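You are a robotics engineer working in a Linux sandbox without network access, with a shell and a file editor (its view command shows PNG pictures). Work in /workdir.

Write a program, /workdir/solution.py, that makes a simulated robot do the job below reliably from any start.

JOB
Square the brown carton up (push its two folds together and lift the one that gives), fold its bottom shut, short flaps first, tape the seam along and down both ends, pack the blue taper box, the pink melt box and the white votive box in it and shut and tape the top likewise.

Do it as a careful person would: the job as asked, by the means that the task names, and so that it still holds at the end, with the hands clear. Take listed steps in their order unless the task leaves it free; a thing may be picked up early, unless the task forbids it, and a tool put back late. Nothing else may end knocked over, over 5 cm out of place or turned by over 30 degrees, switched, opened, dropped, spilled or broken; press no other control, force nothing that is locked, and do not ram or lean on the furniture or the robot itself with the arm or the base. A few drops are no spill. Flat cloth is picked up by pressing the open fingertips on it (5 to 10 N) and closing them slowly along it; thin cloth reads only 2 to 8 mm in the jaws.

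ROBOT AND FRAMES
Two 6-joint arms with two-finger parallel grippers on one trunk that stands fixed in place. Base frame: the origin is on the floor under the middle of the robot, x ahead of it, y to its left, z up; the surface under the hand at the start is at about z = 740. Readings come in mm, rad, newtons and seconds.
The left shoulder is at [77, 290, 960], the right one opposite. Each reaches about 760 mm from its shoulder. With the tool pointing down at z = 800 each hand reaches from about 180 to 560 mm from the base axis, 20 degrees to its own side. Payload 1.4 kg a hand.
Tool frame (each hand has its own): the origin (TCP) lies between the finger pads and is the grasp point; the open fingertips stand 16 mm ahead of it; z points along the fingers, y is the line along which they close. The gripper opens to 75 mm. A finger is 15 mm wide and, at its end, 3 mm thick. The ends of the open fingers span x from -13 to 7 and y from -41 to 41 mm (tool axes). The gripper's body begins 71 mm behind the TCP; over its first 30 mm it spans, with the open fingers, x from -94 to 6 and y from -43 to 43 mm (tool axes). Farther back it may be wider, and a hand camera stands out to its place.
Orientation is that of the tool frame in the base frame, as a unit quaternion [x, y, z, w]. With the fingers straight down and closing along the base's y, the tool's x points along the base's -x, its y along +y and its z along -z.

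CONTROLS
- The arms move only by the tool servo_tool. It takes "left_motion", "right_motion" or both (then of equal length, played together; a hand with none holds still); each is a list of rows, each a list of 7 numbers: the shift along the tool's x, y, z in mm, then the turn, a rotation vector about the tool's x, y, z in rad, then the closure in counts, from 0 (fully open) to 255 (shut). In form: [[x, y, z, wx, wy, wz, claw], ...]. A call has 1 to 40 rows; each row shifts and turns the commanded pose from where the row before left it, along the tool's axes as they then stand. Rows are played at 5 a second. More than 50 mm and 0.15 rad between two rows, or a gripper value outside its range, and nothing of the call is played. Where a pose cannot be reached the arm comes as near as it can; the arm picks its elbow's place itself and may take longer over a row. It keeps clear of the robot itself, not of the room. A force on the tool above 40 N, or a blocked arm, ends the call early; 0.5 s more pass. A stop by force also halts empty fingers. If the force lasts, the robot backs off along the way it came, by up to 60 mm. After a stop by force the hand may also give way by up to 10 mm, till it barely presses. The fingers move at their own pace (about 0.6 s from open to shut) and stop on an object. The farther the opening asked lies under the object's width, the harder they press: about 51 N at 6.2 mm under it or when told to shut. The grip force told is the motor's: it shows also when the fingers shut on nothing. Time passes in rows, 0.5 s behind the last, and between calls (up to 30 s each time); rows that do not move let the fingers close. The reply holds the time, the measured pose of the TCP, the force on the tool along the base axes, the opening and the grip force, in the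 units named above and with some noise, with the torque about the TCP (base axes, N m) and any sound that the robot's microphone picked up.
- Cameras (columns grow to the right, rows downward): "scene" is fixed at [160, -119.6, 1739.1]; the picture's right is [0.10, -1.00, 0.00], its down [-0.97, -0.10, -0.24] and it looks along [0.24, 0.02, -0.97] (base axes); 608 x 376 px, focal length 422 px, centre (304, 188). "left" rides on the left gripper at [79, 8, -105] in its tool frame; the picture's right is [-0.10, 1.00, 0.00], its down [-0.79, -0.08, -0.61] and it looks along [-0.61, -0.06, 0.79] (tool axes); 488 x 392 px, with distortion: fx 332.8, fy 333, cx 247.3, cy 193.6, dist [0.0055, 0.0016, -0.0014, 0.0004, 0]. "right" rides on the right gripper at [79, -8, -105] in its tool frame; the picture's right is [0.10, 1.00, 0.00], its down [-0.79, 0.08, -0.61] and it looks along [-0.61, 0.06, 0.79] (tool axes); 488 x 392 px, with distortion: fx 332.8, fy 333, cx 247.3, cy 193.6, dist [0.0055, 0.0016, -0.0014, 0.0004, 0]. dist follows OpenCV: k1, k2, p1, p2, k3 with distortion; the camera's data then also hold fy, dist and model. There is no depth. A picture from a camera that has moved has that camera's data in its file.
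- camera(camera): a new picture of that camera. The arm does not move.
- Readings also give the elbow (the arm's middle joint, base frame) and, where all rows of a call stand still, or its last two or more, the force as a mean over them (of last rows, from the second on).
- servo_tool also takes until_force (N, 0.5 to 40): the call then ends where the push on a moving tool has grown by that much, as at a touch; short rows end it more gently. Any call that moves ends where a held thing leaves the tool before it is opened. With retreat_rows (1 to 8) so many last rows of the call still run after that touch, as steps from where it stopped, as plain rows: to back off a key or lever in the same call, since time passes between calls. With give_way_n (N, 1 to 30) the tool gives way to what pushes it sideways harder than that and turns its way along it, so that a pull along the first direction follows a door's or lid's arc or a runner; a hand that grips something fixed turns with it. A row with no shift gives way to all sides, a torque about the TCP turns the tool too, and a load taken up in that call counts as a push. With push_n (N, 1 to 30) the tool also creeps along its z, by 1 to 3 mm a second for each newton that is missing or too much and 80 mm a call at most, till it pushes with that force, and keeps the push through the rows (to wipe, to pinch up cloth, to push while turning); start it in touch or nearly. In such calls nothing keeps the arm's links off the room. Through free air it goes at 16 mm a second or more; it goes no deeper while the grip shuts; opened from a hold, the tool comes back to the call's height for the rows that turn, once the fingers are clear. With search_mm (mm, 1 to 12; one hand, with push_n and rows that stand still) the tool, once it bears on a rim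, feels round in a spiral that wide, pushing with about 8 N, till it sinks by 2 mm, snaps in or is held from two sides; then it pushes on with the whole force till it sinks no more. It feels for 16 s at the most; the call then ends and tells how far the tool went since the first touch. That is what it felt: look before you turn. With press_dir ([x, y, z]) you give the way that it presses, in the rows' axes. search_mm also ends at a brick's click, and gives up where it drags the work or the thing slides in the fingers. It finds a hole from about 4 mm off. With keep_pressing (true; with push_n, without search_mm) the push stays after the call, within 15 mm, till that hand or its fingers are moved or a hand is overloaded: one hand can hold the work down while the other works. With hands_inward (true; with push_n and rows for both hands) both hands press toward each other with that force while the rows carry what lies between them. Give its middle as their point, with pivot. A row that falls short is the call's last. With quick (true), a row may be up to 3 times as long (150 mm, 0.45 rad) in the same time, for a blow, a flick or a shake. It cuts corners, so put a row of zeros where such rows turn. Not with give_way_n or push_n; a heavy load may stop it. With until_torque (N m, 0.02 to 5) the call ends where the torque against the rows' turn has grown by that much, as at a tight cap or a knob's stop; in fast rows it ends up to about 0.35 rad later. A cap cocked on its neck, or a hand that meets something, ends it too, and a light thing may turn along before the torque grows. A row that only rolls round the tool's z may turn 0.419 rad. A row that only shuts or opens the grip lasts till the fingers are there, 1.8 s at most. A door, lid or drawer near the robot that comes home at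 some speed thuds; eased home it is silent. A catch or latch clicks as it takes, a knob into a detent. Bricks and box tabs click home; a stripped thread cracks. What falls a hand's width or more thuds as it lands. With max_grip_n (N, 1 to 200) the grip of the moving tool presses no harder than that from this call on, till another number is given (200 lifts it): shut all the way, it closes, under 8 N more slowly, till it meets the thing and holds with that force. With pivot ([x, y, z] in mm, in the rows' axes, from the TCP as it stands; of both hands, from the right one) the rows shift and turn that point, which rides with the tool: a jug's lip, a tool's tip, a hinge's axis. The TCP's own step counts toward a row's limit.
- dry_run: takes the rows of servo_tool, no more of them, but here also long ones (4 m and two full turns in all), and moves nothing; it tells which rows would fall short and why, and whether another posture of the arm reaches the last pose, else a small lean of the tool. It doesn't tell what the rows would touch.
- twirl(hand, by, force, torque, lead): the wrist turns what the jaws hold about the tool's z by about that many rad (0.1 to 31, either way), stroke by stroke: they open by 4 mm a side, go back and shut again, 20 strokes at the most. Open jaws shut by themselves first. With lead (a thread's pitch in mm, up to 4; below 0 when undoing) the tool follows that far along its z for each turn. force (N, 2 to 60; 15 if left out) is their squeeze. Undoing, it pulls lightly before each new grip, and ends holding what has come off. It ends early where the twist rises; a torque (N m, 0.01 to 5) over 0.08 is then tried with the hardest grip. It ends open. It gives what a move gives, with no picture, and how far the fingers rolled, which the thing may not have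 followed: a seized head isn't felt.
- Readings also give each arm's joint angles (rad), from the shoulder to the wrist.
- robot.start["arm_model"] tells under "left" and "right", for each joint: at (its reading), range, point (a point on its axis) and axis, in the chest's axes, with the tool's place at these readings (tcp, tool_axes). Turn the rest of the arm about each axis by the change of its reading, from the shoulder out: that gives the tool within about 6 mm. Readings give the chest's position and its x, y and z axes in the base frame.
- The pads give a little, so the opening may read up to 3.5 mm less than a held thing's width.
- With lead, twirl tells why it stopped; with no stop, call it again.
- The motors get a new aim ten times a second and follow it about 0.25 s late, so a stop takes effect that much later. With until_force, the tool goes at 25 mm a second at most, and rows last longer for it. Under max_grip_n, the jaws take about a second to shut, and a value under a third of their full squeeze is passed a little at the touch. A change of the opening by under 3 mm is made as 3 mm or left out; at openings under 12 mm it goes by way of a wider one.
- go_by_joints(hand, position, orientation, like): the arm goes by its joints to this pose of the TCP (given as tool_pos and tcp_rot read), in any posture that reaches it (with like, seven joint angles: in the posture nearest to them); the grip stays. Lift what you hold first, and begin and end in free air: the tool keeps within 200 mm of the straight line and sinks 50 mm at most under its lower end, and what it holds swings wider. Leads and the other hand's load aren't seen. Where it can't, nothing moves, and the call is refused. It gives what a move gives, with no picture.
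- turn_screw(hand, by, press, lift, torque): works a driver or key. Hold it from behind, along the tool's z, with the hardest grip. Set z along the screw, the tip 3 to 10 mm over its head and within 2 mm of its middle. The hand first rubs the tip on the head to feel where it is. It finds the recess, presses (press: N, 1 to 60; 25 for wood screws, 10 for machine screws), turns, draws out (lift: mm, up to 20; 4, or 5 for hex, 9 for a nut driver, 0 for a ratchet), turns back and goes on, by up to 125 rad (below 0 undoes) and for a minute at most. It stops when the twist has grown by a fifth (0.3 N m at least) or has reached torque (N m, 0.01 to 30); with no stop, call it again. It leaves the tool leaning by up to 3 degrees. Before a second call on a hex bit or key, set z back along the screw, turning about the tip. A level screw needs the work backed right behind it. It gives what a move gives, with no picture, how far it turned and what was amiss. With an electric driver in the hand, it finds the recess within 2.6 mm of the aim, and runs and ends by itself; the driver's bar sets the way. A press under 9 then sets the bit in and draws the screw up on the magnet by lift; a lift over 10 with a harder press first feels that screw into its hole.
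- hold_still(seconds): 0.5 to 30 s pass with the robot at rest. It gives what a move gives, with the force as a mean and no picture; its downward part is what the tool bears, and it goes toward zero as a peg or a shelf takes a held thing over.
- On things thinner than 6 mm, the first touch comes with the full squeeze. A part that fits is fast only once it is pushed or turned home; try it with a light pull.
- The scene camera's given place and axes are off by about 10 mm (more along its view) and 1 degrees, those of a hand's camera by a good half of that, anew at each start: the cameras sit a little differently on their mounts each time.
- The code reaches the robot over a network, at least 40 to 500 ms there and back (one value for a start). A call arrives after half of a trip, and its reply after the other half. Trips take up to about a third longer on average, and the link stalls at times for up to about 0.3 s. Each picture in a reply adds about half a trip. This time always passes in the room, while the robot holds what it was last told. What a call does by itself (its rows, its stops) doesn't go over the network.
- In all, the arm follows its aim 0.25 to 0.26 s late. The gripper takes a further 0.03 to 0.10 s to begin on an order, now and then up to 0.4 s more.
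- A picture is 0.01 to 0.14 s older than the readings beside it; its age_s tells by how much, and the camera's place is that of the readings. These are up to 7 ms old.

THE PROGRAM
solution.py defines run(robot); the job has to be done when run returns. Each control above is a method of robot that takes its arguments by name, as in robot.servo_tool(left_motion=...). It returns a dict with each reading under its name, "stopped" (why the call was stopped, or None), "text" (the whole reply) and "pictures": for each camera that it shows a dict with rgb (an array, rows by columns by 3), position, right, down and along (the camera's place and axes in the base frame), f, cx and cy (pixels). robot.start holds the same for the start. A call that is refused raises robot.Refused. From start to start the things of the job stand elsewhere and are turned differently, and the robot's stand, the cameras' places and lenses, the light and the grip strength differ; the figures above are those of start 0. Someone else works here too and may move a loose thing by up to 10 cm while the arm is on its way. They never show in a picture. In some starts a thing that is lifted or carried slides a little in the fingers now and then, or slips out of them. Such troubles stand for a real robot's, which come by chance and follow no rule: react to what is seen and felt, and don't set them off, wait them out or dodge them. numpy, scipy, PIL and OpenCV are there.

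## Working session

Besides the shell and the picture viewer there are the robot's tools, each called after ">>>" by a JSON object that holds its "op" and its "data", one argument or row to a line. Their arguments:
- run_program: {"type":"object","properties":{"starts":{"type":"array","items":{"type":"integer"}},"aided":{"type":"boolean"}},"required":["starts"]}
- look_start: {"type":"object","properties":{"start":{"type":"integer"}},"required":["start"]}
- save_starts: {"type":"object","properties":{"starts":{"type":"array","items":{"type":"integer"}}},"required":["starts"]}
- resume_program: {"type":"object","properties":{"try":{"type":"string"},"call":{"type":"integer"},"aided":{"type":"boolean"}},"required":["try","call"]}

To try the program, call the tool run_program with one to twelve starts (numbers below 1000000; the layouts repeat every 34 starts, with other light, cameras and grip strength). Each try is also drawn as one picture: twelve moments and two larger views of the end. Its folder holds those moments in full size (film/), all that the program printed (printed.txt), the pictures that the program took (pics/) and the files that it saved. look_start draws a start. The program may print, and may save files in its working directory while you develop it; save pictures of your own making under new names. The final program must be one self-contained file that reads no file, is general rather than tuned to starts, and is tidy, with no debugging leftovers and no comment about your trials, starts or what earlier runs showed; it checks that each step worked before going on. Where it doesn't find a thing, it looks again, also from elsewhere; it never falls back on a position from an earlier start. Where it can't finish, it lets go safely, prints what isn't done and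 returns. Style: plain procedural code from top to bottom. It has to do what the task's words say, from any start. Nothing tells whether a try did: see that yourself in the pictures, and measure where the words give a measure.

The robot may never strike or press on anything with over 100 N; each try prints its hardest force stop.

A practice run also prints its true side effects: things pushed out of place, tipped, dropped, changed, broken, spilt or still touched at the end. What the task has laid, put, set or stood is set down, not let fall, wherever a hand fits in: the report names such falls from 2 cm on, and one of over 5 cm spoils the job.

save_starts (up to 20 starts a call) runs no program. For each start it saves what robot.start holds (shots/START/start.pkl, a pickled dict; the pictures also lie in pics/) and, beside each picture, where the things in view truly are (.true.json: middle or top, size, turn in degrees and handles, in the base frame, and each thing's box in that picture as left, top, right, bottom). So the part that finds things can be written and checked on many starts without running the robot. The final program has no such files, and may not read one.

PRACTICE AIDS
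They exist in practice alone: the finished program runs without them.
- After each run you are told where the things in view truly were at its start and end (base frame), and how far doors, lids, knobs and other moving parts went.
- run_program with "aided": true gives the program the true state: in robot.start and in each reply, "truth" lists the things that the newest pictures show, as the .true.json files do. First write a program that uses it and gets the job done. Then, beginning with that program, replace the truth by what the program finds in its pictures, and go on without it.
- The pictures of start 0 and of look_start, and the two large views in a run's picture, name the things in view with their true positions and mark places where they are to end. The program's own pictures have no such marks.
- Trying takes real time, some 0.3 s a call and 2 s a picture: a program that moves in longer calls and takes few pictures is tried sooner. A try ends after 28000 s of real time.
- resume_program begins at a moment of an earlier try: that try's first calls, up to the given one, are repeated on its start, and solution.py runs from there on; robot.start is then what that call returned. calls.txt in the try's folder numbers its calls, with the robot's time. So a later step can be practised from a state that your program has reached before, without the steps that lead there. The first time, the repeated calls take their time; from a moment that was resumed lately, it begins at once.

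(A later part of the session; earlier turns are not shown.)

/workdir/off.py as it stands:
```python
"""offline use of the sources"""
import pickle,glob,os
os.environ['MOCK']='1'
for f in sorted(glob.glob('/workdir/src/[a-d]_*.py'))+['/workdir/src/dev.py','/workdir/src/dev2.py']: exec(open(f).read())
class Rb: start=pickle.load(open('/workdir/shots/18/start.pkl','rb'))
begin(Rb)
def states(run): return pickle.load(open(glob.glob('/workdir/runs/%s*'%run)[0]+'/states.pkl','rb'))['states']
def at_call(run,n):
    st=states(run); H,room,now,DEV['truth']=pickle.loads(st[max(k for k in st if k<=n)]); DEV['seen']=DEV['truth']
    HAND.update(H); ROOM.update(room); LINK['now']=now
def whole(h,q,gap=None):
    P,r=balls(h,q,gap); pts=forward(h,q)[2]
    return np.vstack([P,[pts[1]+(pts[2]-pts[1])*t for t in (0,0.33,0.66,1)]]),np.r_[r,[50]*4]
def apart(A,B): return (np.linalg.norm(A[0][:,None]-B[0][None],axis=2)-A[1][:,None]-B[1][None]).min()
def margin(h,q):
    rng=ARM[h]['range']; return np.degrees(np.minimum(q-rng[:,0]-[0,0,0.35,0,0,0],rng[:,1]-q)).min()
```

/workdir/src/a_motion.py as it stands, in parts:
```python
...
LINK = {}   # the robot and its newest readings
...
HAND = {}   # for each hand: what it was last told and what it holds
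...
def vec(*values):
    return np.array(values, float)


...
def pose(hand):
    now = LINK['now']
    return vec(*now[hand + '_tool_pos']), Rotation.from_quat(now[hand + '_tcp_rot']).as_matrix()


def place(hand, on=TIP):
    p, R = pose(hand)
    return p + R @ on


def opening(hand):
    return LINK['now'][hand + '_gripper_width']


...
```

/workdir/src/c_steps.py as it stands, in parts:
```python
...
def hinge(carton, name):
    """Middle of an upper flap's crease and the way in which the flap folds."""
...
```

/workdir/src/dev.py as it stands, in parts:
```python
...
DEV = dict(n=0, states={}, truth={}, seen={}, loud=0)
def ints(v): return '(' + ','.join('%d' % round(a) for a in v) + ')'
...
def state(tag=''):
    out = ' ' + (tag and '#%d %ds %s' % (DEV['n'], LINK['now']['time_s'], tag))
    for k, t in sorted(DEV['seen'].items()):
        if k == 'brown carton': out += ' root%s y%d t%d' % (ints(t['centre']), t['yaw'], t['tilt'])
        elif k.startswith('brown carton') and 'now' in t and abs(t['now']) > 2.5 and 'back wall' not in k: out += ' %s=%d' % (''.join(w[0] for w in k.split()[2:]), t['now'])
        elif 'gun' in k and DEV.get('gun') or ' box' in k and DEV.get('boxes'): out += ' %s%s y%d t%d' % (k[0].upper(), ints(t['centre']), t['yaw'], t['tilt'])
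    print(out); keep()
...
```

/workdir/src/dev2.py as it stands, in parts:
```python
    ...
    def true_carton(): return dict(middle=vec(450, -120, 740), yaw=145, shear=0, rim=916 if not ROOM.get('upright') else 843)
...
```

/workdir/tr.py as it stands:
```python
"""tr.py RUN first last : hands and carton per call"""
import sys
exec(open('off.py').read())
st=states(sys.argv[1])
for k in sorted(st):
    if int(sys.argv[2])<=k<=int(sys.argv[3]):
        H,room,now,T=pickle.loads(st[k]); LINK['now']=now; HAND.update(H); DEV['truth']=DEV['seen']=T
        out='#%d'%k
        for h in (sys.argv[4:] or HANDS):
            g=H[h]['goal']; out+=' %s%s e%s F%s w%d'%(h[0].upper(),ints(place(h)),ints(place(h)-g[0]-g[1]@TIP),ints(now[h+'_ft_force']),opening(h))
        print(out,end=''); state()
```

>>> {"op": "resume_program", "data": {
  "try": "058_start18",
  "call": 51,
  "aided": true
}}

```text
start 18: the program ran to its end; ended at 258 s after 56 calls; force stops 0; side effects: carton left is still touched; carton left bottom is still touched; carton back bottom is still touched; picture: runs/059_start18/film.png
truly, at the start (base frame, mm): brown carton middle [428.0, -55.0, 742.0], turned -90.0 degrees; blue taper box middle [398.0, 200.0, 753.0], turned 2.0 degrees; brown carton inside top [383.0, -55.0, 818.0], turned -90.0 degrees; pink melt box middle [396.0, 118.0, 757.0], turned 5.0 degrees; white votive box middle [628.0, 174.0, 760.0], turned -110.0 degrees; purple wax rosette middle [398.0, 336.0, 766.0], turned 132.0 degrees; teal wax rosette middle [458.0, 336.0, 766.0], turned -154.0 degrees; brown carton front bottom flap middle [339.0, -55.0, 742.0], turned to 0.0 degrees (shut 90.0, open 0.0); brown carton left bottom flap middle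 [343.0, -25.0, 748.0], turned to 0.0 degrees (shut 90.0, open 0.0); pink wax bloom middle [398.0, 394.0, 766.0], turned 95.0 degrees; brown carton back bottom flap middle [339.0, -205.0, 751.0], turned to 0.0 degrees (shut 90.0, open 0.0); plant board middle [458.0, 365.0, 750.0], turned -90.0 degrees; tall wax cactus middle [518.0, 365.0, 782.0], turned -117.0 degrees; brown carton left wall middle [428.0, -25.0, 748.0], turned to 2.0 degrees (shut 90.0, open 0.0); brown carton back wall middle [428.0, -205.0, 751.0], turned to 178.0 degrees (shut 90.0, open 0.0); brown carton left top flap middle [513.0, -25.0, 748.0], turned to 0.0 degrees (shut 90.0, open 0.0)
truly, at the end (base frame, mm): brown carton middle [269.0, -655.0, 1036.0], turned 19.0 degrees; blue taper box middle [398.0, 200.0, 753.0], turned 2.0 degrees; pink melt box middle [396.0, 125.0, 757.0], turned 1.0 degrees; white votive box middle [628.0, 174.0, 760.0], turned -110.0 degrees; brown carton left bottom flap middle [174.0, -605.0, 1045.0], turned to 129.6 degrees (shut 90.0, open 0.0); brown carton left wall middle [148.0, -616.0, 1022.0], turned to 86.7 degrees (shut 90.0, open 0.0); brown carton back wall middle [228.0, -509.0, 1013.0], turned to 93.3 degrees (shut 90.0, open 0.0); brown carton left top flap middle [154.0, -627.0, 938.0], turned to 0.0 degrees (shut 90.0, open 0.0); brown carton back bottom flap middle [220.0, -491.0, 1099.0], turned to -8.6 degrees (shut 90.0, open 0.0); brown carton back top flap middle [235.0, -521.0, 925.0], turned to 0.8 degrees (shut 90.0, open 0.0); brown carton front bottom flap middle [263.0, -644.0, 1123.0], turned to -1.3 degrees (shut 90.0, open 0.0); brown carton front top flap middle [275.0, -667.0, 948.0], turned to 0.2 degrees (shut 90.0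, open 0.0); pink wax bloom middle [398.0, 394.0, 766.0], turned 95.0 degrees; concrete candle trough middle [478.0, 590.0, 763.0], turned -90.0 degrees; green tape gun middle [462.0, -443.0, 769.0], turned 6.0 degrees; purple wax rosette middle [398.0, 336.0, 766.0], turned 132.0 degrees
truly, parts that move: brown carton front bottom flap turns from 90 (shut) to 0 (open) degrees: 0 at the start, -4.1 to 0.7 on the way, -1.3 at the end; brown carton left bottom flap turns from 90 (shut) to 0 (open) degrees: 0 at the start, -2.6 to 158.4 on the way, 129.6 at the end; brown carton back bottom flap turns from 90 (shut) to 0 (open) degrees: 0 at the start, -22.8 to 0 on the way, -8.6 at the end; brown carton left wall turns from 90 (shut) to 0 (open) degrees: 2 at the start, 2 to 135 on the way, 86.7 at the end; brown carton back wall turns from 90 (shut) to 0 (open) degrees: 178 at the start, 45 to 178 on the way, 93.3 at the end; brown carton left top flap turns from 90 (shut) to 0 (open) degrees: 0 at the start, 0 to 0 on the way, 0 at the end; brown carton front top flap turns from 90 (shut) to 0 (open) degrees: 0 at the start, -1.2 to 3.5 on the way, 0.2 at the end; brown carton back top flap turns from 90 (shut) to 0 (open) degrees: 0 at the start, -0.6 to 1.5 on the way, 0.8 at the end
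0,1,0) r(0,-1,0) F(-2,0,2) w55  root(552,-129,866) y140 t90 bbf=-8 lw=80 rbf=38 rw=80
#72 R (410,-141,879) e(2,-1,9) r(0,-1,0) F(1,0,6) w56  root(552,-128,866) y140 t90 bbf=-8 lw=80 rbf=48 rw=80
#73 R (410,-141,867) e(-1,5,16) r(2,0,0) F(4,2,16) w57  root(549,-126,870) y140 t90 bbf=-9 lw=80 rbf=54 rw=80
#74 R (410,-141,867) e(-1,4,15) r(2,0,0) F(4,2,21) w56  root(548,-126,870) y140 t90 bbf=-9 lw=81 rbf=54 rw=81
#75 R (405,-135,867) e(-1,4,13) r(1,0,1) F(1,0,25) w56  root(545,-123,873) y139 t89 bbf=-9 lw=81 rbf=56 rw=81
#76 R (411,-141,943) e(-1,-8,-46) r(-5,2,0) F(3,1,-2) w61  root(552,-149,866) y133 t90 bbf=-8 lw=82 rbf=41 rw=82
#77 R (411,-141,1013) e(0,-1,4) r(0,-1,-1) F(0,1,-1) w61  root(552,-149,866) y133 t90 bbf=-8 lw=82 rbf=38 rw=82
 #79 199s creased root(552,-149,866) y133 t90 bbf=-8
 #93 227s far end root(550,-142,866) y131 t90 bbf=-8 lbf=60 lw=87 rbf=38
#94 R (533,-271,1008) e(-6,0,3) r(0,0,0) F(2,2,2) w58  root(550,-142,866) y131 t90 bbf=-8 lbf=60 lw=87 rbf=38
#95 R (533,-271,968) e(4,1,2) r(0,-1,0) F(-7,-1,-4) w58  root(550,-142,866) y131 t90 bbf=-8 lbf=60 lw=87 rbf=38
#96 R (533,-271,968) e(-7,-1,-14) r(0,3,0) F(10,2,2) w58  root(550,-142,866) y131 t90 bbf=-8 lbf=60 lw=87 rbf=38
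#97 R (532,-271,943) e(5,2,7) r(1,-2,0) F(-5,0,-2) w58  root(550,-142,866) y131 t90 bbf=-8 lbf=60 lw=87 rbf=38
#98 R (532,-271,921) e(-6,0,-6) r(0,2,0) F(-5,0,1) w57  root(544,-144,866) y131 t90 bbf=-8 lbf=93 lw=87 rbf=38
#99 R (532,-271,898) e(2,0,8) r(0,-1,0) F(-4,0,3) w58  root(550,-143,866) y131 t90 bbf=-8 lbf=103 lw=87 rbf=38
#100 R (532,-271,879) e(0,0,-8) r(0,1,0) F(-10,-1,1) w58  root(550,-143,866) y131 t90 bbf=-8 lbf=133 lw=87 rbf=38
#101 R (532,-271,867) e(5,1,8) r(0,-1,0) F(-11,0,-1) w55  root(556,-147,866) y132 t90 bbf=-8 lbf=129 lw=86 rbf=38
#102 R (532,-271,867) e(3,-3,-5) r(0,0,0) F(4,1,5) w40  root(555,-145,866) y131 t90 bbf=-8 lbf=145 lw=85 rbf=38
   #103 stopped in row 4 (right hand): the held thing left the tool; the commanded pose is now the measured one
#103 R (537,-276,867) e(0,3,4) r(0,0,0) F(2,0,1) w23  root(555,-142,870) y130 t90 bbf=-8 lbf=158 lw=84 rbf=38
#104 R (531,-270,943) e(-1,-1,-11) r(0,1,0) F(8,0,0) w61  root(570,-149,919) y128 t88 bbf=-8 lbf=129 lw=86 rbf=38
#105 R (531,-270,1013) e(-1,1,2) r(0,0,0) F(0,0,-3) w61  root(569,-146,1010) y128 t96 bbf=-8 lbf=129 lw=86 rbf=38
 #107 257s creased root(269,-655,1035) y19 t98 bbf=-8 lbf=129 lw=86
route:388 <- travel:412 <- fold_flap:600 <- body:841 <- run:786 Trouble('a pose is out of reach')
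```

```bash
cd /workdir && python tr.py 059 51 71 right; python tr.py 059 80 93 right
```

```text
#51 R(160,-582,1023) e(0,0,0) F(1,-4,3) w44  root(519,-79,866) y142 t90 bbf=-5 lw=81 rw=81
#52 R(353,-34,1017) e(0,0,0) F(0,0,2) w0  root(519,-79,866) y142 t90 bbf=-5 lw=81 rw=81
#53 R(363,-40,993) e(0,0,0) F(-1,1,1) w0  root(519,-79,866) y142 t90 bbf=-5 lw=81 rw=81
#54 R(355,-37,993) e(0,0,0) F(5,2,2) w0  root(519,-79,866) y142 t90 bbf=-5 lw=81 rw=81
#55 R(364,-47,982) e(0,0,0) F(-3,0,4) w0  root(519,-79,866) y142 t90 bbf=-5 lw=81 rw=81
#56 R(373,-58,979) e(0,0,0) F(-8,0,4) w0  root(519,-79,866) y142 t90 bbf=-5 lw=81 rbf=12 rw=81
#57 R(386,-70,974) e(0,0,0) F(-8,-1,4) w0  root(520,-80,866) y142 t90 bbf=-5 lw=81 rbf=25 rw=81
#58 R(403,-86,958) e(0,0,0) F(-8,-1,3) w0  root(521,-79,866) y142 t90 bbf=-5 lw=82 rbf=46 rw=82
#59 R(405,-90,952) e(0,0,0) F(-7,-1,2) w0  root(521,-79,866) y142 t90 bbf=-6 lw=82 rbf=53 rw=82
#60 R(414,-93,935) e(0,0,0) F(-7,-1,3) w0  root(520,-77,866) y141 t90 bbf=-9 lw=84 rbf=67 rw=84
#61 R(414,-96,925) e(0,0,0) F(-8,-1,3) w0  root(533,-92,866) y141 t90 bbf=-9 lw=84 rbf=69 rw=84
#62 R(407,-85,919) e(0,0,0) F(-4,0,7) w0  root(533,-92,866) y141 t90 bbf=-9 lw=84 rbf=69 rw=84
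#63 R(404,-87,918) e(0,0,0) F(2,4,13) w0  root(532,-93,866) y141 t90 bbf=-9 lw=84 rbf=69 rw=84
#64 R(413,-103,937) e(0,0,0) F(7,1,1) w0  root(555,-127,866) y142 t90 bbf=-9 lw=80 rbf=42 rw=80
#65 R(402,-93,1019) e(0,0,0) F(1,-1,-2) w0  root(555,-127,866) y142 t90 bbf=-9 lw=80 rbf=38 rw=80
#66 R(406,-141,1008) e(0,0,0) F(0,0,2) w58  root(555,-127,866) y142 t90 bbf=-9 lw=80 rbf=38 rw=80
#67 R(412,-140,971) e(0,0,0) F(2,-1,3) w58  root(555,-126,866) y142 t90 bbf=-9 lw=80 rbf=41 rw=80
#68 R(407,-141,965) e(0,0,0) F(-5,-3,-2) w58  root(552,-129,866) y140 t90 bbf=-8 lw=80 rbf=38 rw=80
#69 R(414,-138,938) e(0,0,0) F(-4,-2,1) w55  root(552,-129,866) y140 t90 bbf=-8 lw=80 rbf=38 rw=80
#70 R(411,-140,916) e(0,0,0) F(-8,-2,-2) w55  root(552,-129,866) y140 t90 bbf=-8 lw=80 rbf=38 rw=80
#71 R(411,-140,898) e(0,0,0) F(-2,0,2) w55  root(552,-129,866) y140 t90 bbf=-8 lw=80 rbf=38 rw=80
#80 R(582,-306,1022) e(0,0,0) F(-4,-1,0) w0  root(552,-149,866) y133 t90 bbf=-8 lw=82 rbf=38 rw=82
#81 R(584,-309,995) e(0,0,0) F(0,1,2) w0  root(552,-149,866) y133 t90 bbf=-8 lw=82 rbf=38 rw=82
#82 R(581,-302,989) e(0,0,0) F(7,1,2) w0  root(552,-149,866) y133 t90 bbf=-8 lw=82 rbf=38 rw=82
#83 R(578,-296,985) e(0,0,0) F(7,2,8) w0  root(552,-149,866) y133 t90 bbf=-8 lbf=4 lw=82 rbf=38 rw=82
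#84 R(566,-277,979) e(0,0,0) F(8,1,10) w0  root(552,-149,866) y133 t90 bbf=-8 lbf=21 lw=82 rbf=38 rw=82
#85 R(557,-264,970) e(0,0,0) F(6,3,7) w0  root(551,-149,866) y133 t90 bbf=-8 lbf=35 lw=82 rbf=38 rw=82
#86 R(549,-254,961) e(0,0,0) F(6,2,8) w0  root(551,-149,866) y133 t90 bbf=-8 fbf=-4 lbf=47 lw=83 rbf=38 rw=82
#87 R(541,-249,950) e(0,0,0) F(6,1,5) w0  root(548,-146,866) y133 t90 bbf=-8 fbf=-3 lbf=57 lw=85 rbf=38 rw=82
#88 R(535,-243,936) e(0,0,0) F(0,-2,6) w0  root(548,-144,866) y132 t90 bbf=-8 lbf=69 lw=86 rbf=38 rw=82
#89 R(539,-232,933) e(0,0,0) F(-3,-4,3) w0  root(549,-140,866) y132 t90 bbf=-8 lbf=70 lw=86 rbf=38 rw=82
#90 R(543,-234,930) e(0,0,0) F(-4,-3,8) w0  root(549,-140,866) y132 t90 bbf=-8 lbf=71 lw=86 rbf=38 rw=82
#91 R(538,-231,903) e(0,0,0) F(-4,-3,6) w0  root(549,-139,866) y132 t90 bbf=-8 lbf=113 lw=87 rbf=38 rw=82
#92 R(541,-236,947) e(0,0,0) F(-6,-2,-1) w0  root(550,-142,866) y131 t90 bbf=-8 lbf=60 lw=87 rbf=38 rw=82
#93 R(547,-247,1013) e(0,0,0) F(1,2,-2) w0  root(550,-142,866) y131 t90 bbf=-8 lbf=60 lw=87 rbf=38 rw=82
```

```bash
cd /workdir && cat > trf.py <<'EOF'
"""trf.py RUN first last hand flapname : tip in hinge coordinates"""
import sys
exec(open('off.py').read())
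st=states(sys.argv[1]); h=sys.argv[4]; name=sys.argv[5]
for k in sorted(st):
    if int(sys.argv[2])<=k<=int(sys.argv[3]):
        H,room,now,T=pickle.loads(st[k]); LINK['now']=now; HAND.update(H); DEV['truth']=DEV['seen']=T
        c=true_carton(); p,i=hinge(c,name); s=np.cross(Z,i); d=place(h)-p; R=pose(h)[1]
        print('#%d in %d up %d side %d | tilt %d lean %d xskew %d F%s w%d'%(k,d@i,d[2],d@s,np.degrees(np.arctan2(-R[:,2]@i,-R[2,2])),np.degrees(np.arcsin(R[:,2]@s)),np.degrees(np.arcsin(R[:,0]@s)),ints(vec(*now[h+'_ft_force'])@np.c_[i,s,Z]),opening(h)),end=''); state()
EOF
python trf.py 059 54 64 right 'near end'; python trf.py 059 81 92 right 'far end'; python trf.py 058 58 67 right 'near end'
```

```text
#54 in -20 up 80 side 13 | tilt 29 lean 14 xskew 9 F(3,4,2) w0  root(519,-79,866) y142 t90 bbf=-5 lw=81 rw=81
#55 in -7 up 69 side 10 | tilt 27 lean 14 xskew 10 F(-3,-2,4) w0  root(519,-79,866) y142 t90 bbf=-5 lw=81 rw=81
#56 in 6 up 66 side 6 | tilt 27 lean 14 xskew 10 F(-6,-5,4) w0  root(519,-79,866) y142 t90 bbf=-5 lw=81 rbf=12 rw=81
#57 in 23 up 61 side 4 | tilt 27 lean 15 xskew 10 F(-6,-5,4) w0  root(520,-80,866) y142 t90 bbf=-5 lw=81 rbf=25 rw=81
#58 in 46 up 45 side 0 | tilt 24 lean 14 xskew 10 F(-5,-5,3) w0  root(521,-79,866) y142 t90 bbf=-5 lw=82 rbf=46 rw=82
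#59 in 50 up 39 side 0 | tilt 26 lean 14 xskew 10 F(-5,-5,2) w0  root(521,-79,866) y142 t90 bbf=-6 lw=82 rbf=53 rw=82
#60 in 59 up 22 side 1 | tilt 27 lean 14 xskew 9 F(-5,-5,3) w0  root(520,-77,866) y141 t90 bbf=-9 lw=84 rbf=67 rw=84
#61 in 62 up 12 side -1 | tilt 25 lean 11 xskew 9 F(-6,-5,3) w0  root(533,-92,866) y141 t90 bbf=-9 lw=84 rbf=69 rw=84
#62 in 49 up 6 side 4 | tilt 22 lean 8 xskew 9 F(-4,-3,7) w0  root(533,-92,866) y141 t90 bbf=-9 lw=84 rbf=69 rw=84
#63 in 48 up 5 side 0 | tilt 20 lean 5 xskew 10 F(-1,4,13) w0  root(532,-93,866) y141 t90 bbf=-9 lw=84 rbf=69 rw=84
#64 in 65 up 24 side -7 | tilt 10 lean 6 xskew 11 F(5,5,1) w0  root(555,-127,866) y142 t90 bbf=-9 lw=80 rbf=42 rw=80
#81 in -113 up 82 side 78 | tilt 31 lean 13 xskew 20 F(1,-1,2) w0  root(552,-149,866) y133 t90 bbf=-8 lw=82 rbf=38 rw=82
#82 in -107 up 76 side 73 | tilt 30 lean 13 xskew 19 F(-5,-4,2) w0  root(552,-149,866) y133 t90 bbf=-8 lw=82 rbf=38 rw=82
#83 in -100 up 72 side 71 | tilt 30 lean 12 xskew 19 F(-5,-5,8) w0  root(552,-149,866) y133 t90 bbf=-8 lbf=4 lw=82 rbf=38 rw=82
#84 in -79 up 66 side 62 | tilt 30 lean 11 xskew 17 F(-6,-5,10) w0  root(552,-149,866) y133 t90 bbf=-8 lbf=21 lw=82 rbf=38 rw=82
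#85 in -65 up 57 side 56 | tilt 30 lean 10 xskew 15 F(-3,-6,7) w0  root(551,-149,866) y133 t90 bbf=-8 lbf=35 lw=82 rbf=38 rw=82
#86 in -53 up 48 side 53 | tilt 30 lean 10 xskew 15 F(-4,-5,8) w0  root(551,-149,866) y133 t90 bbf=-8 fbf=-4 lbf=47 lw=83 rbf=38 rw=82
#87 in -43 up 37 side 53 | tilt 30 lean 10 xskew 16 F(-4,-4,5) w0  root(548,-146,866) y133 t90 bbf=-8 fbf=-3 lbf=57 lw=85 rbf=38 rw=82
#88 in -35 up 23 side 52 | tilt 31 lean 11 xskew 16 F(-1,1,6) w0  root(548,-144,866) y132 t90 bbf=-8 lbf=69 lw=86 rbf=38 rw=82
#89 in -32 up 20 side 40 | tilt 28 lean 8 xskew 17 F(0,5,3) w0  root(549,-140,866) y132 t90 bbf=-8 lbf=70 lw=86 rbf=38 rw=82
#90 in -36 up 17 side 39 | tilt 22 lean 5 xskew 18 F(2,5,8) w0  root(549,-140,866) y132 t90 bbf=-8 lbf=71 lw=86 rbf=38 rw=82
#91 in -30 up -9 side 40 | tilt 15 lean 4 xskew 18 F(2,5,6) w0  root(549,-139,866) y132 t90 bbf=-8 lbf=113 lw=87 rbf=38 rw=82
#92 in -35 up 34 side 43 | tilt 15 lean 4 xskew 18 F(4,5,-1) w0  root(550,-142,866) y131 t90 bbf=-8 lbf=60 lw=87 rbf=38 rw=82
#58 in 49 up 46 side -1 | tilt 24 lean 15 xskew 10 F(-4,-6,4) w0  root(527,-86,866) y142 t90 bbf=-7 lw=79 rbf=44 rw=79
#59 in 52 up 40 side 0 | tilt 26 lean 14 xskew 10 F(-4,-5,5) w0  root(528,-84,866) y141 t90 bbf=-9 ftf=3 lw=79 rbf=51 rw=79
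#60 in 56 up 18 side 1 | tilt 28 lean 13 xskew 10 F(-5,-3,3) w0  root(518,-82,866) y138 t90 bbf=-9 lw=84 rbf=70 rw=84
#61 in 61 up 14 side -3 | tilt 25 lean 11 xskew 9 F(-5,-5,4) w0  root(523,-87,866) y138 t90 bbf=-9 lw=85 rbf=72 rw=85
#62 in 63 up 0 side -1 | tilt 18 lean 6 xskew 10 F(-4,-3,5) w0  root(521,-88,866) y137 t90 bbf=-9 lw=87 rbf=90 rw=87
#63 in 62 up -10 side -2 | tilt 16 lean 4 xskew 10 F(0,1,6) w0  root(520,-91,866) y136 t90 bbf=-8 lw=87 rbf=103 rw=87
#64 in 67 up -34 side -9 | tilt 13 lean 2 xskew 10 F(0,-1,5) w0  root(521,-94,866) y136 t90 bbf=-8 lw=87 rbf=128 rw=87
#65 in 60 up -49 side -8 | tilt 13 lean 1 xskew 10 F(3,1,4) w0  root(520,-92,866) y136 t90 bbf=-8 lw=85 rbf=142 rw=85
#66 in 48 up -57 side -5 | tilt 15 lean 2 xskew 10 F(5,2,3) w0  root(510,-75,866) y136 t90 bbf=-8 lw=85 rbf=142 rw=85
#67 in 72 up 22 side -8 | tilt 13 lean 6 xskew 11 F(5,5,1) w0  root(508,-68,866) y134 t90 bbf=-8 lw=87 rbf=90 rw=87
```

```bash
cd /workdir && sed -i "s/^os.environ\['MOCK'\]='1'$//" off.py && python - <<'EOF'
s=open('/workdir/off.py').read()
s=s[:s.index('def whole')]
open('/workdir/off.py','w').write(s)
EOF
python trf.py 059 54 64 right 'near end'; python trf.py 059 82 92 right 'far end'
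```

```text
#54 in -40 up 79 side 2 | tilt 31 lean 8 xskew 0 F(3,5,2) w0  root(519,-79,866) y142 t90 bbf=-5 lw=81 rw=81
#55 in -26 up 68 side 1 | tilt 29 lean 8 xskew 0 F(-2,-3,4) w0  root(519,-79,866) y142 t90 bbf=-5 lw=81 rw=81
#56 in -12 up 66 side 1 | tilt 29 lean 9 xskew 0 F(-5,-6,4) w0  root(519,-79,866) y142 t90 bbf=-5 lw=81 rbf=12 rw=81
#57 in 3 up 60 side 1 | tilt 29 lean 10 xskew 0 F(-5,-6,4) w0  root(520,-80,866) y142 t90 bbf=-5 lw=81 rbf=25 rw=81
#58 in 26 up 44 side 1 | tilt 26 lean 10 xskew 1 F(-4,-6,3) w0  root(521,-79,866) y142 t90 bbf=-5 lw=82 rbf=46 rw=82
#59 in 30 up 38 side 0 | tilt 28 lean 9 xskew 0 F(-4,-5,2) w0  root(521,-79,866) y142 t90 bbf=-6 lw=82 rbf=53 rw=82
#60 in 40 up 22 side 1 | tilt 29 lean 9 xskew 1 F(-4,-6,3) w0  root(520,-77,866) y141 t90 bbf=-9 lw=84 rbf=67 rw=84
#61 in 22 up 12 side 0 | tilt 26 lean 7 xskew 1 F(-5,-6,3) w0  root(533,-92,866) y141 t90 bbf=-9 lw=84 rbf=69 rw=84
#62 in 9 up 6 side 3 | tilt 23 lean 4 xskew 1 F(-3,-3,7) w0  root(533,-92,866) y141 t90 bbf=-9 lw=84 rbf=69 rw=84
#63 in 8 up 4 side 1 | tilt 21 lean 2 xskew 1 F(-2,4,13) w0  root(532,-93,866) y141 t90 bbf=-9 lw=84 rbf=69 rw=84
#64 in -10 up 23 side 5 | tilt 11 lean 4 xskew 0 F(4,6,1) w0  root(555,-127,866) y142 t90 bbf=-9 lw=80 rbf=42 rw=80
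#82 in -37 up 76 side 2 | tilt 32 lean 3 xskew 3 F(-3,-6,2) w0  root(552,-149,866) y133 t90 bbf=-8 lw=82 rbf=38 rw=82
#83 in -30 up 71 side 1 | tilt 32 lean 2 xskew 3 F(-3,-7,8) w0  root(552,-149,866) y133 t90 bbf=-8 lbf=4 lw=82 rbf=38 rw=82
#84 in -7 up 65 side 0 | tilt 32 lean 1 xskew 0 F(-3,-7,10) w0  root(552,-149,866) y133 t90 bbf=-8 lbf=21 lw=82 rbf=38 rw=82
#85 in 7 up 57 side -1 | tilt 32 lean 0 xskew 0 F(-1,-7,7) w0  root(551,-149,866) y133 t90 bbf=-8 lbf=35 lw=82 rbf=38 rw=82
#86 in 20 up 47 side 0 | tilt 32 lean 0 xskew 0 F(-2,-6,8) w0  root(551,-149,866) y133 t90 bbf=-8 fbf=-4 lbf=47 lw=83 rbf=38 rw=82
#87 in 28 up 37 side 1 | tilt 32 lean 1 xskew 2 F(-3,-5,5) w0  root(548,-146,866) y133 t90 bbf=-8 fbf=-3 lbf=57 lw=85 rbf=38 rw=82
#88 in 35 up 23 side 1 | tilt 32 lean 2 xskew 2 F(-2,1,6) w0  root(548,-144,866) y132 t90 bbf=-8 lbf=69 lw=86 rbf=38 rw=82
#89 in 38 up 20 side -5 | tilt 29 lean 0 xskew 3 F(-1,5,3) w0  root(549,-140,866) y132 t90 bbf=-8 lbf=70 lw=86 rbf=38 rw=82
#90 in 35 up 17 side -7 | tilt 23 lean 0 xskew 3 F(0,5,8) w0  root(549,-140,866) y132 t90 bbf=-8 lbf=71 lw=86 rbf=38 rw=82
#91 in 41 up -10 side -5 | tilt 15 lean 0 xskew 3 F(1,5,6) w0  root(549,-139,866) y132 t90 bbf=-8 lbf=113 lw=87 rbf=38 rw=82
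#92 in 36 up 34 side -6 | tilt 16 lean 0 xskew 2 F(2,6,-1) w0  root(550,-142,866) y131 t90 bbf=-8 lbf=60 lw=87 rbf=38 rw=82
```

```bash
cd /workdir && ls && wc -l src/* body*.py && cat src/a_motion.py
```

```text
body.py
body_full.py
cam.py
kin.py
lay.py
lib0.py
lib1.py
mk.sh
mock.py
mont.py
off.py
old
pics
runs
shots
show.py
solution.py
src
start0
t4.py
t5.py
tr.py
trf.py
tv.py
view
  428 src/a_motion.py
  305 src/c_steps.py
   70 src/dev.py
   31 src/dev2.py
    8 body.py
   22 body_full.py
  864 total
"""Squares up a carton, tapes its bottom, packs three boxes into it and tapes its top.

Lengths are in mm, angles in degrees (joint readings in rad) and forces in newtons.
"""
import math

import cv2
import numpy as np
from scipy.optimize import least_squares
from scipy.spatial.transform import Rotation

HANDS = ('left', 'right')
X, Y, Z = np.eye(3)
TABLE = 740.0

LINK = {}   # the robot and its newest readings
ARM = {}    # for each hand: its kinematic model
HAND = {}   # for each hand: what it was last told and what it holds
ROOM = {}   # what has been found in the room


class Trouble(Exception):
    """A step did not work."""


# ---------------------------------------------------------------- geometry

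def vec(*values):
    return np.array(values, float)


def cos(degrees):
    return math.cos(math.radians(degrees))


def sin(degrees):
    return math.sin(math.radians(degrees))


def norm(v):
    return float(np.linalg.norm(v))


def unit(v):
    return np.asarray(v, float) / norm(v)


def level(point):
    """The place on the table under a point."""
    return vec(point[0], point[1], TABLE)


def heading(degrees):
    return vec(cos(degrees), sin(degrees), 0)


def bearing(v):
    return math.degrees(math.atan2(v[1], v[0]))


def wrap(degrees, period=360):
    return (degrees + period / 2) % period - period / 2


def frame(z, x):
    """Axes with the given z, and with x as near the given one as it can be."""
    z = unit(z)
    x = unit(x - z * (x @ z))
    return np.column_stack([x, np.cross(z, x), z])


def matrix(turn):
    return cv2.Rodrigues(np.asarray(turn, float))[0]


def rotvec(R):
    return Rotation.from_matrix(R).as_rotvec()


def about(axis, degrees):
    return matrix(unit(axis) * math.radians(degrees))


def between(a, b, share):
    return a[0] + (b[0] - a[0]) * share, a[1] @ matrix(rotvec(a[1].T @ b[1]) * share)


def steps(a, b, shift, turn):
    """How many steps of at most this shift and turn (rad) lead from one pose to another."""
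    return max(1, math.ceil(max(norm(a[0] - b[0]) / shift, norm(rotvec(a[1].T @ b[1])) / turn) - 1e-6))


# ---------------------------------------------------------------- kinematics

JOINTS = [0, 1, 3, 4, 5, 6]
TIP = vec(-3, 0, 16)                                      # middle of the fingertips, tool frame
FRICTION = np.radians([0.4, 1.0, 1.05, 1.3, 1.0, 0.85])   # how far each joint trails its command
STIFFNESS = vec(80, 80, 80, 10, 10, 10)                   # N m / rad


def load_arms(start):
    chest = vec(*start['chest position'])
    for hand in HANDS:
        model = start['arm_model'][hand]
        ARM[hand] = dict(at=np.array(model['at'])[JOINTS], range=np.array(model['range'])[JOINTS],
                         points=np.array(model['point'])[JOINTS] + chest,
                         axes=np.array([unit(a) for a in np.array(model['axis'])[JOINTS]]),
                         p=vec(*model['tcp']) + chest, R=np.array(model['tool_axes']).T)
        HAND[hand] = dict(trail=np.zeros(6), claw=0, push=None, load=None, held=[])
        adopt(hand)


def forward(hand, q):
    """Tool position, tool axes, joint points and joint axes at the joint angles q."""
    arm = ARM[hand]
    R, shift, points, axes = np.eye(3), np.zeros(3), [], []
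    for point, axis, angle in zip(arm['points'], arm['axes'], q - arm['at']):
        points.append(R @ point + shift)
        axes.append(R @ axis)
        R = R @ matrix(axis * angle)
        shift = points[-1] - R @ point
    return R @ arm['p'] + shift, R @ arm['R'], np.array(points), np.array(axes)


def inverse(hand, p, R, q, rounds=40):
    """Joint angles near q that reach a pose, and by how much they miss it."""
    low, high = ARM[hand]['range'].T
    for _ in range(rounds):
        now, axes_now, points, axes = forward(hand, q)
        miss = np.r_[p - now, 200 * rotvec(R @ axes_now.T)]
        if norm(miss) < 0.1:
            break
        slope = np.vstack([np.cross(axes, now - points).T, 200 * axes.T])
        change = np.linalg.solve(slope.T @ slope + 30 * np.eye(6), slope.T @ miss)
        q = np.clip(q + change * min(1, 0.4 / np.abs(change).max()), low + 0.02, high - 0.02)
    return q, norm(miss)


def shoulder(hand):
    return ARM[hand]['points'][0]


def facing(hand, p, roll=0.0):
    """Joint angles with the arm turned toward a point and the hand pointing down."""
    turn = math.radians(bearing(p - shoulder(hand))) * ARM[hand]['axes'][0][2]
    return vec(turn, 0.4, 1.4, 1.0, math.pi / 2, roll)


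def posture(hand, p, R):
    """Joint angles that reach a pose, or None."""
    for roll in (0, -1.5, 1.5):
        q, miss = inverse(hand, p, R, facing(hand, p, roll), 30)
        if miss < 1:
            return q
    return None


def nearest(hand, point, R, on=TIP, weights=(1, 1, 1), margin=8):
    """The axes nearest to R in which the arm brings the tool's point `on` to `point`."""
    low, high = ARM[hand]['range'].T
    low, high = low + np.radians(margin + vec(0, 0, 14, 0, 0, 0)), high - math.radians(margin)
    weigh = 40 * np.diag(weights) @ R.T

    def miss(q):
        p, axes = forward(hand, q)[:2]
        return np.r_[p + axes @ on - point, weigh @ rotvec(axes @ R.T)]

    def slope(q):
        p, tool_axes, points, axes = forward(hand, q)
        return np.vstack([np.cross(axes, p + tool_axes @ on - points).T, weigh @ axes.T])

    fit = least_squares(miss, facing(hand, point), slope, (low, high), xtol=1e-3, ftol=1e-4, max_nfev=60)
    return forward(hand, fit.x)[1]


# ---------------------------------------------------------------- motion

def call(control, **arguments):
    reply = getattr(LINK['robot'], control)(**arguments)
    if 'left_tool_pos' in reply:
        LINK['now'] = reply
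    return reply


def joints(hand):
    return np.array(LINK['now'][hand + '_joint angles'])[JOINTS]


def pose(hand):
    now = LINK['now']
    return vec(*now[hand + '_tool_pos']), Rotation.from_quat(now[hand + '_tcp_rot']).as_matrix()


def place(hand, on=TIP):
    p, R = pose(hand)
    return p + R @ on


def opening(hand):
    return LINK['now'][hand + '_gripper_width']


def way(point, R, force=None, gap=None, on=TIP):
    """A waypoint: the tool's point `on` lies at `point` and pushes with `force`, the jaws `gap` apart."""
    return (point - R @ on, R, None if gap is None else round(255 * (1 - gap / 75)),
            None if force is None else (force, on))


def command(hand, q, trail, push):
    """The pose to ask for so that the soft joints come to q and the tool pushes as wanted."""
    p, R, points, axes = forward(hand, q)
    torque = np.zeros(6)
    for burden in (HAND[hand]['load'], push):
        if burden is not None:
            torque += np.cross(axes, p + R @ burden[1] - points) @ burden[0] / 1000
    low, high = ARM[hand]['range'].T
    return forward(hand, np.clip(q + FRICTION * trail + torque / STIFFNESS, low + 0.005, high - 0.005))[:2]


def adopt(hand, normals=(), on=TIP):
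    """Lets the next move start from where the hand has got to, so that it makes up what is missing.

    Along the normals of what the point `on` presses against, the aim stays, and so does the force.
    """
    state = HAND[hand]
    p, R = pose(hand)
    for normal in normals:
        p = p + normal * (normal @ (state['goal'][0] + state['goal'][1] @ on - p - R @ on))
    state['q'] = inverse(hand, p, R, joints(hand))[0]
    state['goal'] = p, R
    state['aim'] = command(hand, state['q'], state['trail'], state['push'])


def blend(a, b, share):
    if a is None and b is None:
        return None
    a, b = a or (0 * b[0], b[1]), b or (0 * a[0], a[1])
    return a[0] + (b[0] - a[0]) * share, a[1] + (b[1] - a[1]) * share


def plan(ways, shift, turn, swing):
    """The states that the hands pass through, one for each row."""
    states = {hand: [dict(HAND[hand])] for hand in ways}
    for index in range(len(next(iter(ways.values())))):
        starts = {hand: states[hand][-1] for hand in ways}
        ends = {hand: (*ways[hand][index], None, None)[:4] for hand in ways}
        count = max(steps(starts[hand]['goal'], ends[hand], shift, turn) for hand in ways)
        if swing:
            arcs = {hand: posture(hand, *ends[hand][:2]) for hand in ways}
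            if any(q is None for q in arcs.values()):
                raise Trouble('a pose is out of reach')
            count = max(count, *(int(np.abs(arcs[hand] - starts[hand]['q']).max() / (1.3 * turn)) for hand in ways))
        for share in np.arange(1, count + 1) / count:
            news = {}
            for hand in ways:
                start, last, (_, _, claw, push) = starts[hand], states[hand][-1], ends[hand]
                if swing:
                    goal = forward(hand, start['q'] + (arcs[hand] - start['q']) * share)[:2]
                else:
                    goal = between(start['goal'], ends[hand], share)
                q, miss = inverse(hand, *goal, last['q'])
                if miss > 20:
                    raise Trouble('a pose is out of reach')
                trail = np.clip(last['trail'] + (q - last['q']) / 0.003, -1, 1)
                push = blend(start['push'], push, share)
                news[hand] = dict(last, goal=goal, q=q, trail=trail, push=push, aim=command(hand, q, trail, push),
                                  claw=start['claw'] if claw is None else claw)
            parts = max(steps(states[hand][-1]['aim'], news[hand]['aim'], 48, 0.145) for hand in ways)
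            for hand, new in news.items():
                aim = states[hand][-1]['aim']
                states[hand] += [dict(new, aim=between(aim, new['aim'], (k + 1) / parts)) for k in range(parts)]
    return states


def row(a, b, claw):
    return [*(a[1].T @ (b[0] - a[0])).tolist(), *rotvec(a[1].T @ b[1]).tolist(), claw]


def play(ways, shift=30, turn=0.11, rest=1, swing=False, **options):
    """Plays each hand's waypoints, in straight lines or (swing) by the joints. True if it got through."""
    states = plan(ways, shift, turn, swing)
    for hand in ways:
        states[hand] += states[hand][-1:] * rest
    for first in range(0, len(states[hand]) - 1, 40):
        parts = {hand: states[hand][first:first + 41] for hand in ways}
        rows = {hand + '_motion': [row(a['aim'], b['aim'], b['claw']) for a, b in zip(part, part[1:])]
                for hand, part in parts.items()}
        reply = call('servo_tool', **rows, **options)
        for hand, part in parts.items():
            HAND[hand] = dict(part[-1])
        if reply['stopped'] or 'out of reach' in reply['text']:
            for hand in ways:
                if 'is now the measured' in reply['text']:
                    HAND[hand].update(trail=np.zeros(6), push=None)
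                adopt(hand)
            return False
    return True


def move(ways, tries=0, within=2.0, **options):
    """Like play, but from where the hands are, and with further tries till the readings show the last poses."""
    for _ in range(tries + 1):
        for hand in ways:
            adopt(hand)
        if not play(ways, **options):
            return False
        options['swing'] = False
        ways = {hand: path[-1:] for hand, path in ways.items() if steps(pose(hand), path[-1], within, within / 100) > 1}
        if not ways:
            break
    return True


def grip(hand, gap, force=200):
    """Works the jaws in place and gives their opening."""
    state = HAND[hand]
    state['claw'] = round(255 * (1 - gap / 75))
    call('servo_tool', **{hand + '_motion': [[0] * 6 + [state['claw']]] * 3}, max_grip_n=force)
    return opening(hand)


def creep(hand, point, R, within=1.0, tries=5):
    """Brings the fingertips onto a point by the readings, in steps smaller than the joints' friction."""
    state = HAND[hand]
    for _ in range(tries):
        if norm(place(hand) - point) < within:
            break
        q = joints(hand)
        change = inverse(hand, point - R @ TIP, R, q)[0] - inverse(hand, *pose(hand), q)[0]
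        change[np.abs(change) < np.radians([0.08, 0.08, 0.08, 0.15, 0.15, 0.4])] = 0
        trail = np.where(change == 0, state['trail'], state['trail'] + 0.7 * (np.sign(change) - state['trail']))
        a, b = command(hand, q, state['trail'], None), command(hand, q + 0.9 * change, trail, None)
        path = [a, between(a, b, 0.5), b, b]
        call('servo_tool', **{hand + '_motion': [row(u, v, state['claw']) for u, v in zip(path, path[1:])]})
        moved = (joints(hand) - q) * np.sign(change) > np.maximum(0.25 * np.abs(change), np.radians(0.06))
        state['trail'] = np.where(moved, np.sign(change), np.clip(trail + 0.9 * change / FRICTION, -1, 1))
        adopt(hand)


# ---------------------------------------------------------------- ways through free air

FINGER = [(-3, 0, 8, 10), (-15, 3, -20, 22), (-15, 12, -55, 25), (-50, 12, -60, 25), (-80, 15, -62, 20)]
PALM = [(-44, 0, -110, 45), (-44, 0, -170, 45), (40, 0, -120, 12), (93, 0, -118, 22)]


def balls(hand, q, gap=None):
    """Middles and radii of balls that fill the hand, what it holds and the forearm."""
    p, R, points, _ = forward(hand, q)
    half = (75 * (1 - HAND[hand]['claw'] / 255) if gap is None else gap) / 2
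    fingers = [(x, side * (half + y), z, r) for side in (-1, 1) for x, y, z, r in FINGER]
    tool = np.array(fingers + PALM + HAND[hand]['held'], float)
    forearm = [points[2] + (points[3] - points[2]) * share for share in (0.3, 0.55, 0.8, 1)] + [points[4]]
    return np.vstack([p + tool[:, :3] @ R.T, forearm]), np.r_[tool[:, 3], [45] * 5]


def clearance(hand, q, gap=None):
    """How far the arm stays from the table, the robot's shelf and the carton."""
    middles, radii = balls(hand, q, gap)
    room = middles[:, 2] - TABLE
    for middle, along, half, top in [(vec(60, 0, 0), X, (100, 500), 870), *ROOM.get('blocks', [])]:
        offset = middles - middle
        out = np.column_stack([np.abs(offset @ along) - half[0], np.abs(offset @ np.cross(Z, along)) - half[1],
                               middles[:, 2] - top])
        room = np.minimum(room, np.linalg.norm(np.maximum(out, 0), axis=1) + np.minimum(out.max(axis=1), 0))
    return (room - radii).min()


def raised(hand, q, rise):
    """Joint angles that hold the tool higher up, turned as little as may be."""
    p, R = forward(hand, q)[:2]
    up, miss = inverse(hand, p + Z * rise, R, q, 15)
    if miss < 1 and up[2] > min(q[2], 0.6) - 0.01 and abs(up[3]) < max(1.42, abs(q[3]) + 0.01):
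        return up
    up = q.copy()
    for _ in range(12):
        now, _, points, axes = forward(hand, up)
        slope = np.cross(axes, now - points).T[:, :3]
        up[:3] += 0.7 * np.linalg.solve(slope.T @ slope + 100 * np.eye(3), slope.T @ (p + Z * rise - now))
        up[2] = max(up[2], min(q[2], 0.6))
    low, high = ARM[hand]['range'].T
    return np.clip(up, low + 0.05, high - 0.05)


def route(hand, end):
    """Waypoints that lead up, over and down to a pose."""
    first, last = joints(hand), posture(hand, *end[:2])
    if last is None:
        raise Trouble('a pose is out of reach')
    rises = range(0, 281, 40)
    ups, downs = ({rise: raised(hand, q, rise) for rise in rises} for q in (first, last))
    spare = [clearance(hand, q) - 3 for q in (first, last)]
    low = [forward(hand, q)[0][2] - 3 for q in (first, last)]
    best = None
    for up, down in sorted(((a, b) for a in rises for b in rises), key=sum):
        worst = 0
        for share in np.linspace(0, 1, 17):
            q = ups[up] + (downs[down] - ups[up]) * share
            need = min(25, spare[0] + 100 * share + up, spare[1] + 100 * (1 - share) + down)
            height = min(TABLE + 130, low[0] + 900 * share + up, low[1] + 900 * (1 - share) + down)
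            worst = min(worst, clearance(hand, q) - need, forward(hand, q)[0][2] - height)
            if best is not None and worst <= best[0]:
                break
        if best is None or worst > best[0]:
            best = worst, [forward(hand, q)[:2] for q, rise in ((ups[up], up), (downs[down], down)) if rise]
        if worst >= 0:
            break
    return best[1] + [end]


def travel(hand, end, tries=0):
    """Goes through free air to a waypoint."""
    if move({hand: route(hand, end)}, tries, swing=True):
        return
    if not (park(hand) and move({hand: route(hand, end)}, tries, swing=True)):
        raise Trouble('the %s arm was held up on its way' % hand)


def park(*hands):
    """Turns the arms aside, out of the scene camera's view of the table."""
    ways = {}
    for hand in hands or HANDS:
        out = heading(70 if hand == 'left' else -70)
        end = level(shoulder(hand)) + out * 290 + Z * 300, frame(out * sin(20) - Z * cos(20), -out)
        if norm(pose(hand)[0] - end[0]) > 40:
            ways[hand] = route(hand, end)
    count = max(map(len, ways.values()), default=0)
    return not ways or move({hand: path + path[-1:] * (count - len(path)) for hand, path in ways.items()},
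                            shift=45, turn=0.13, rest=0, swing=True)
```

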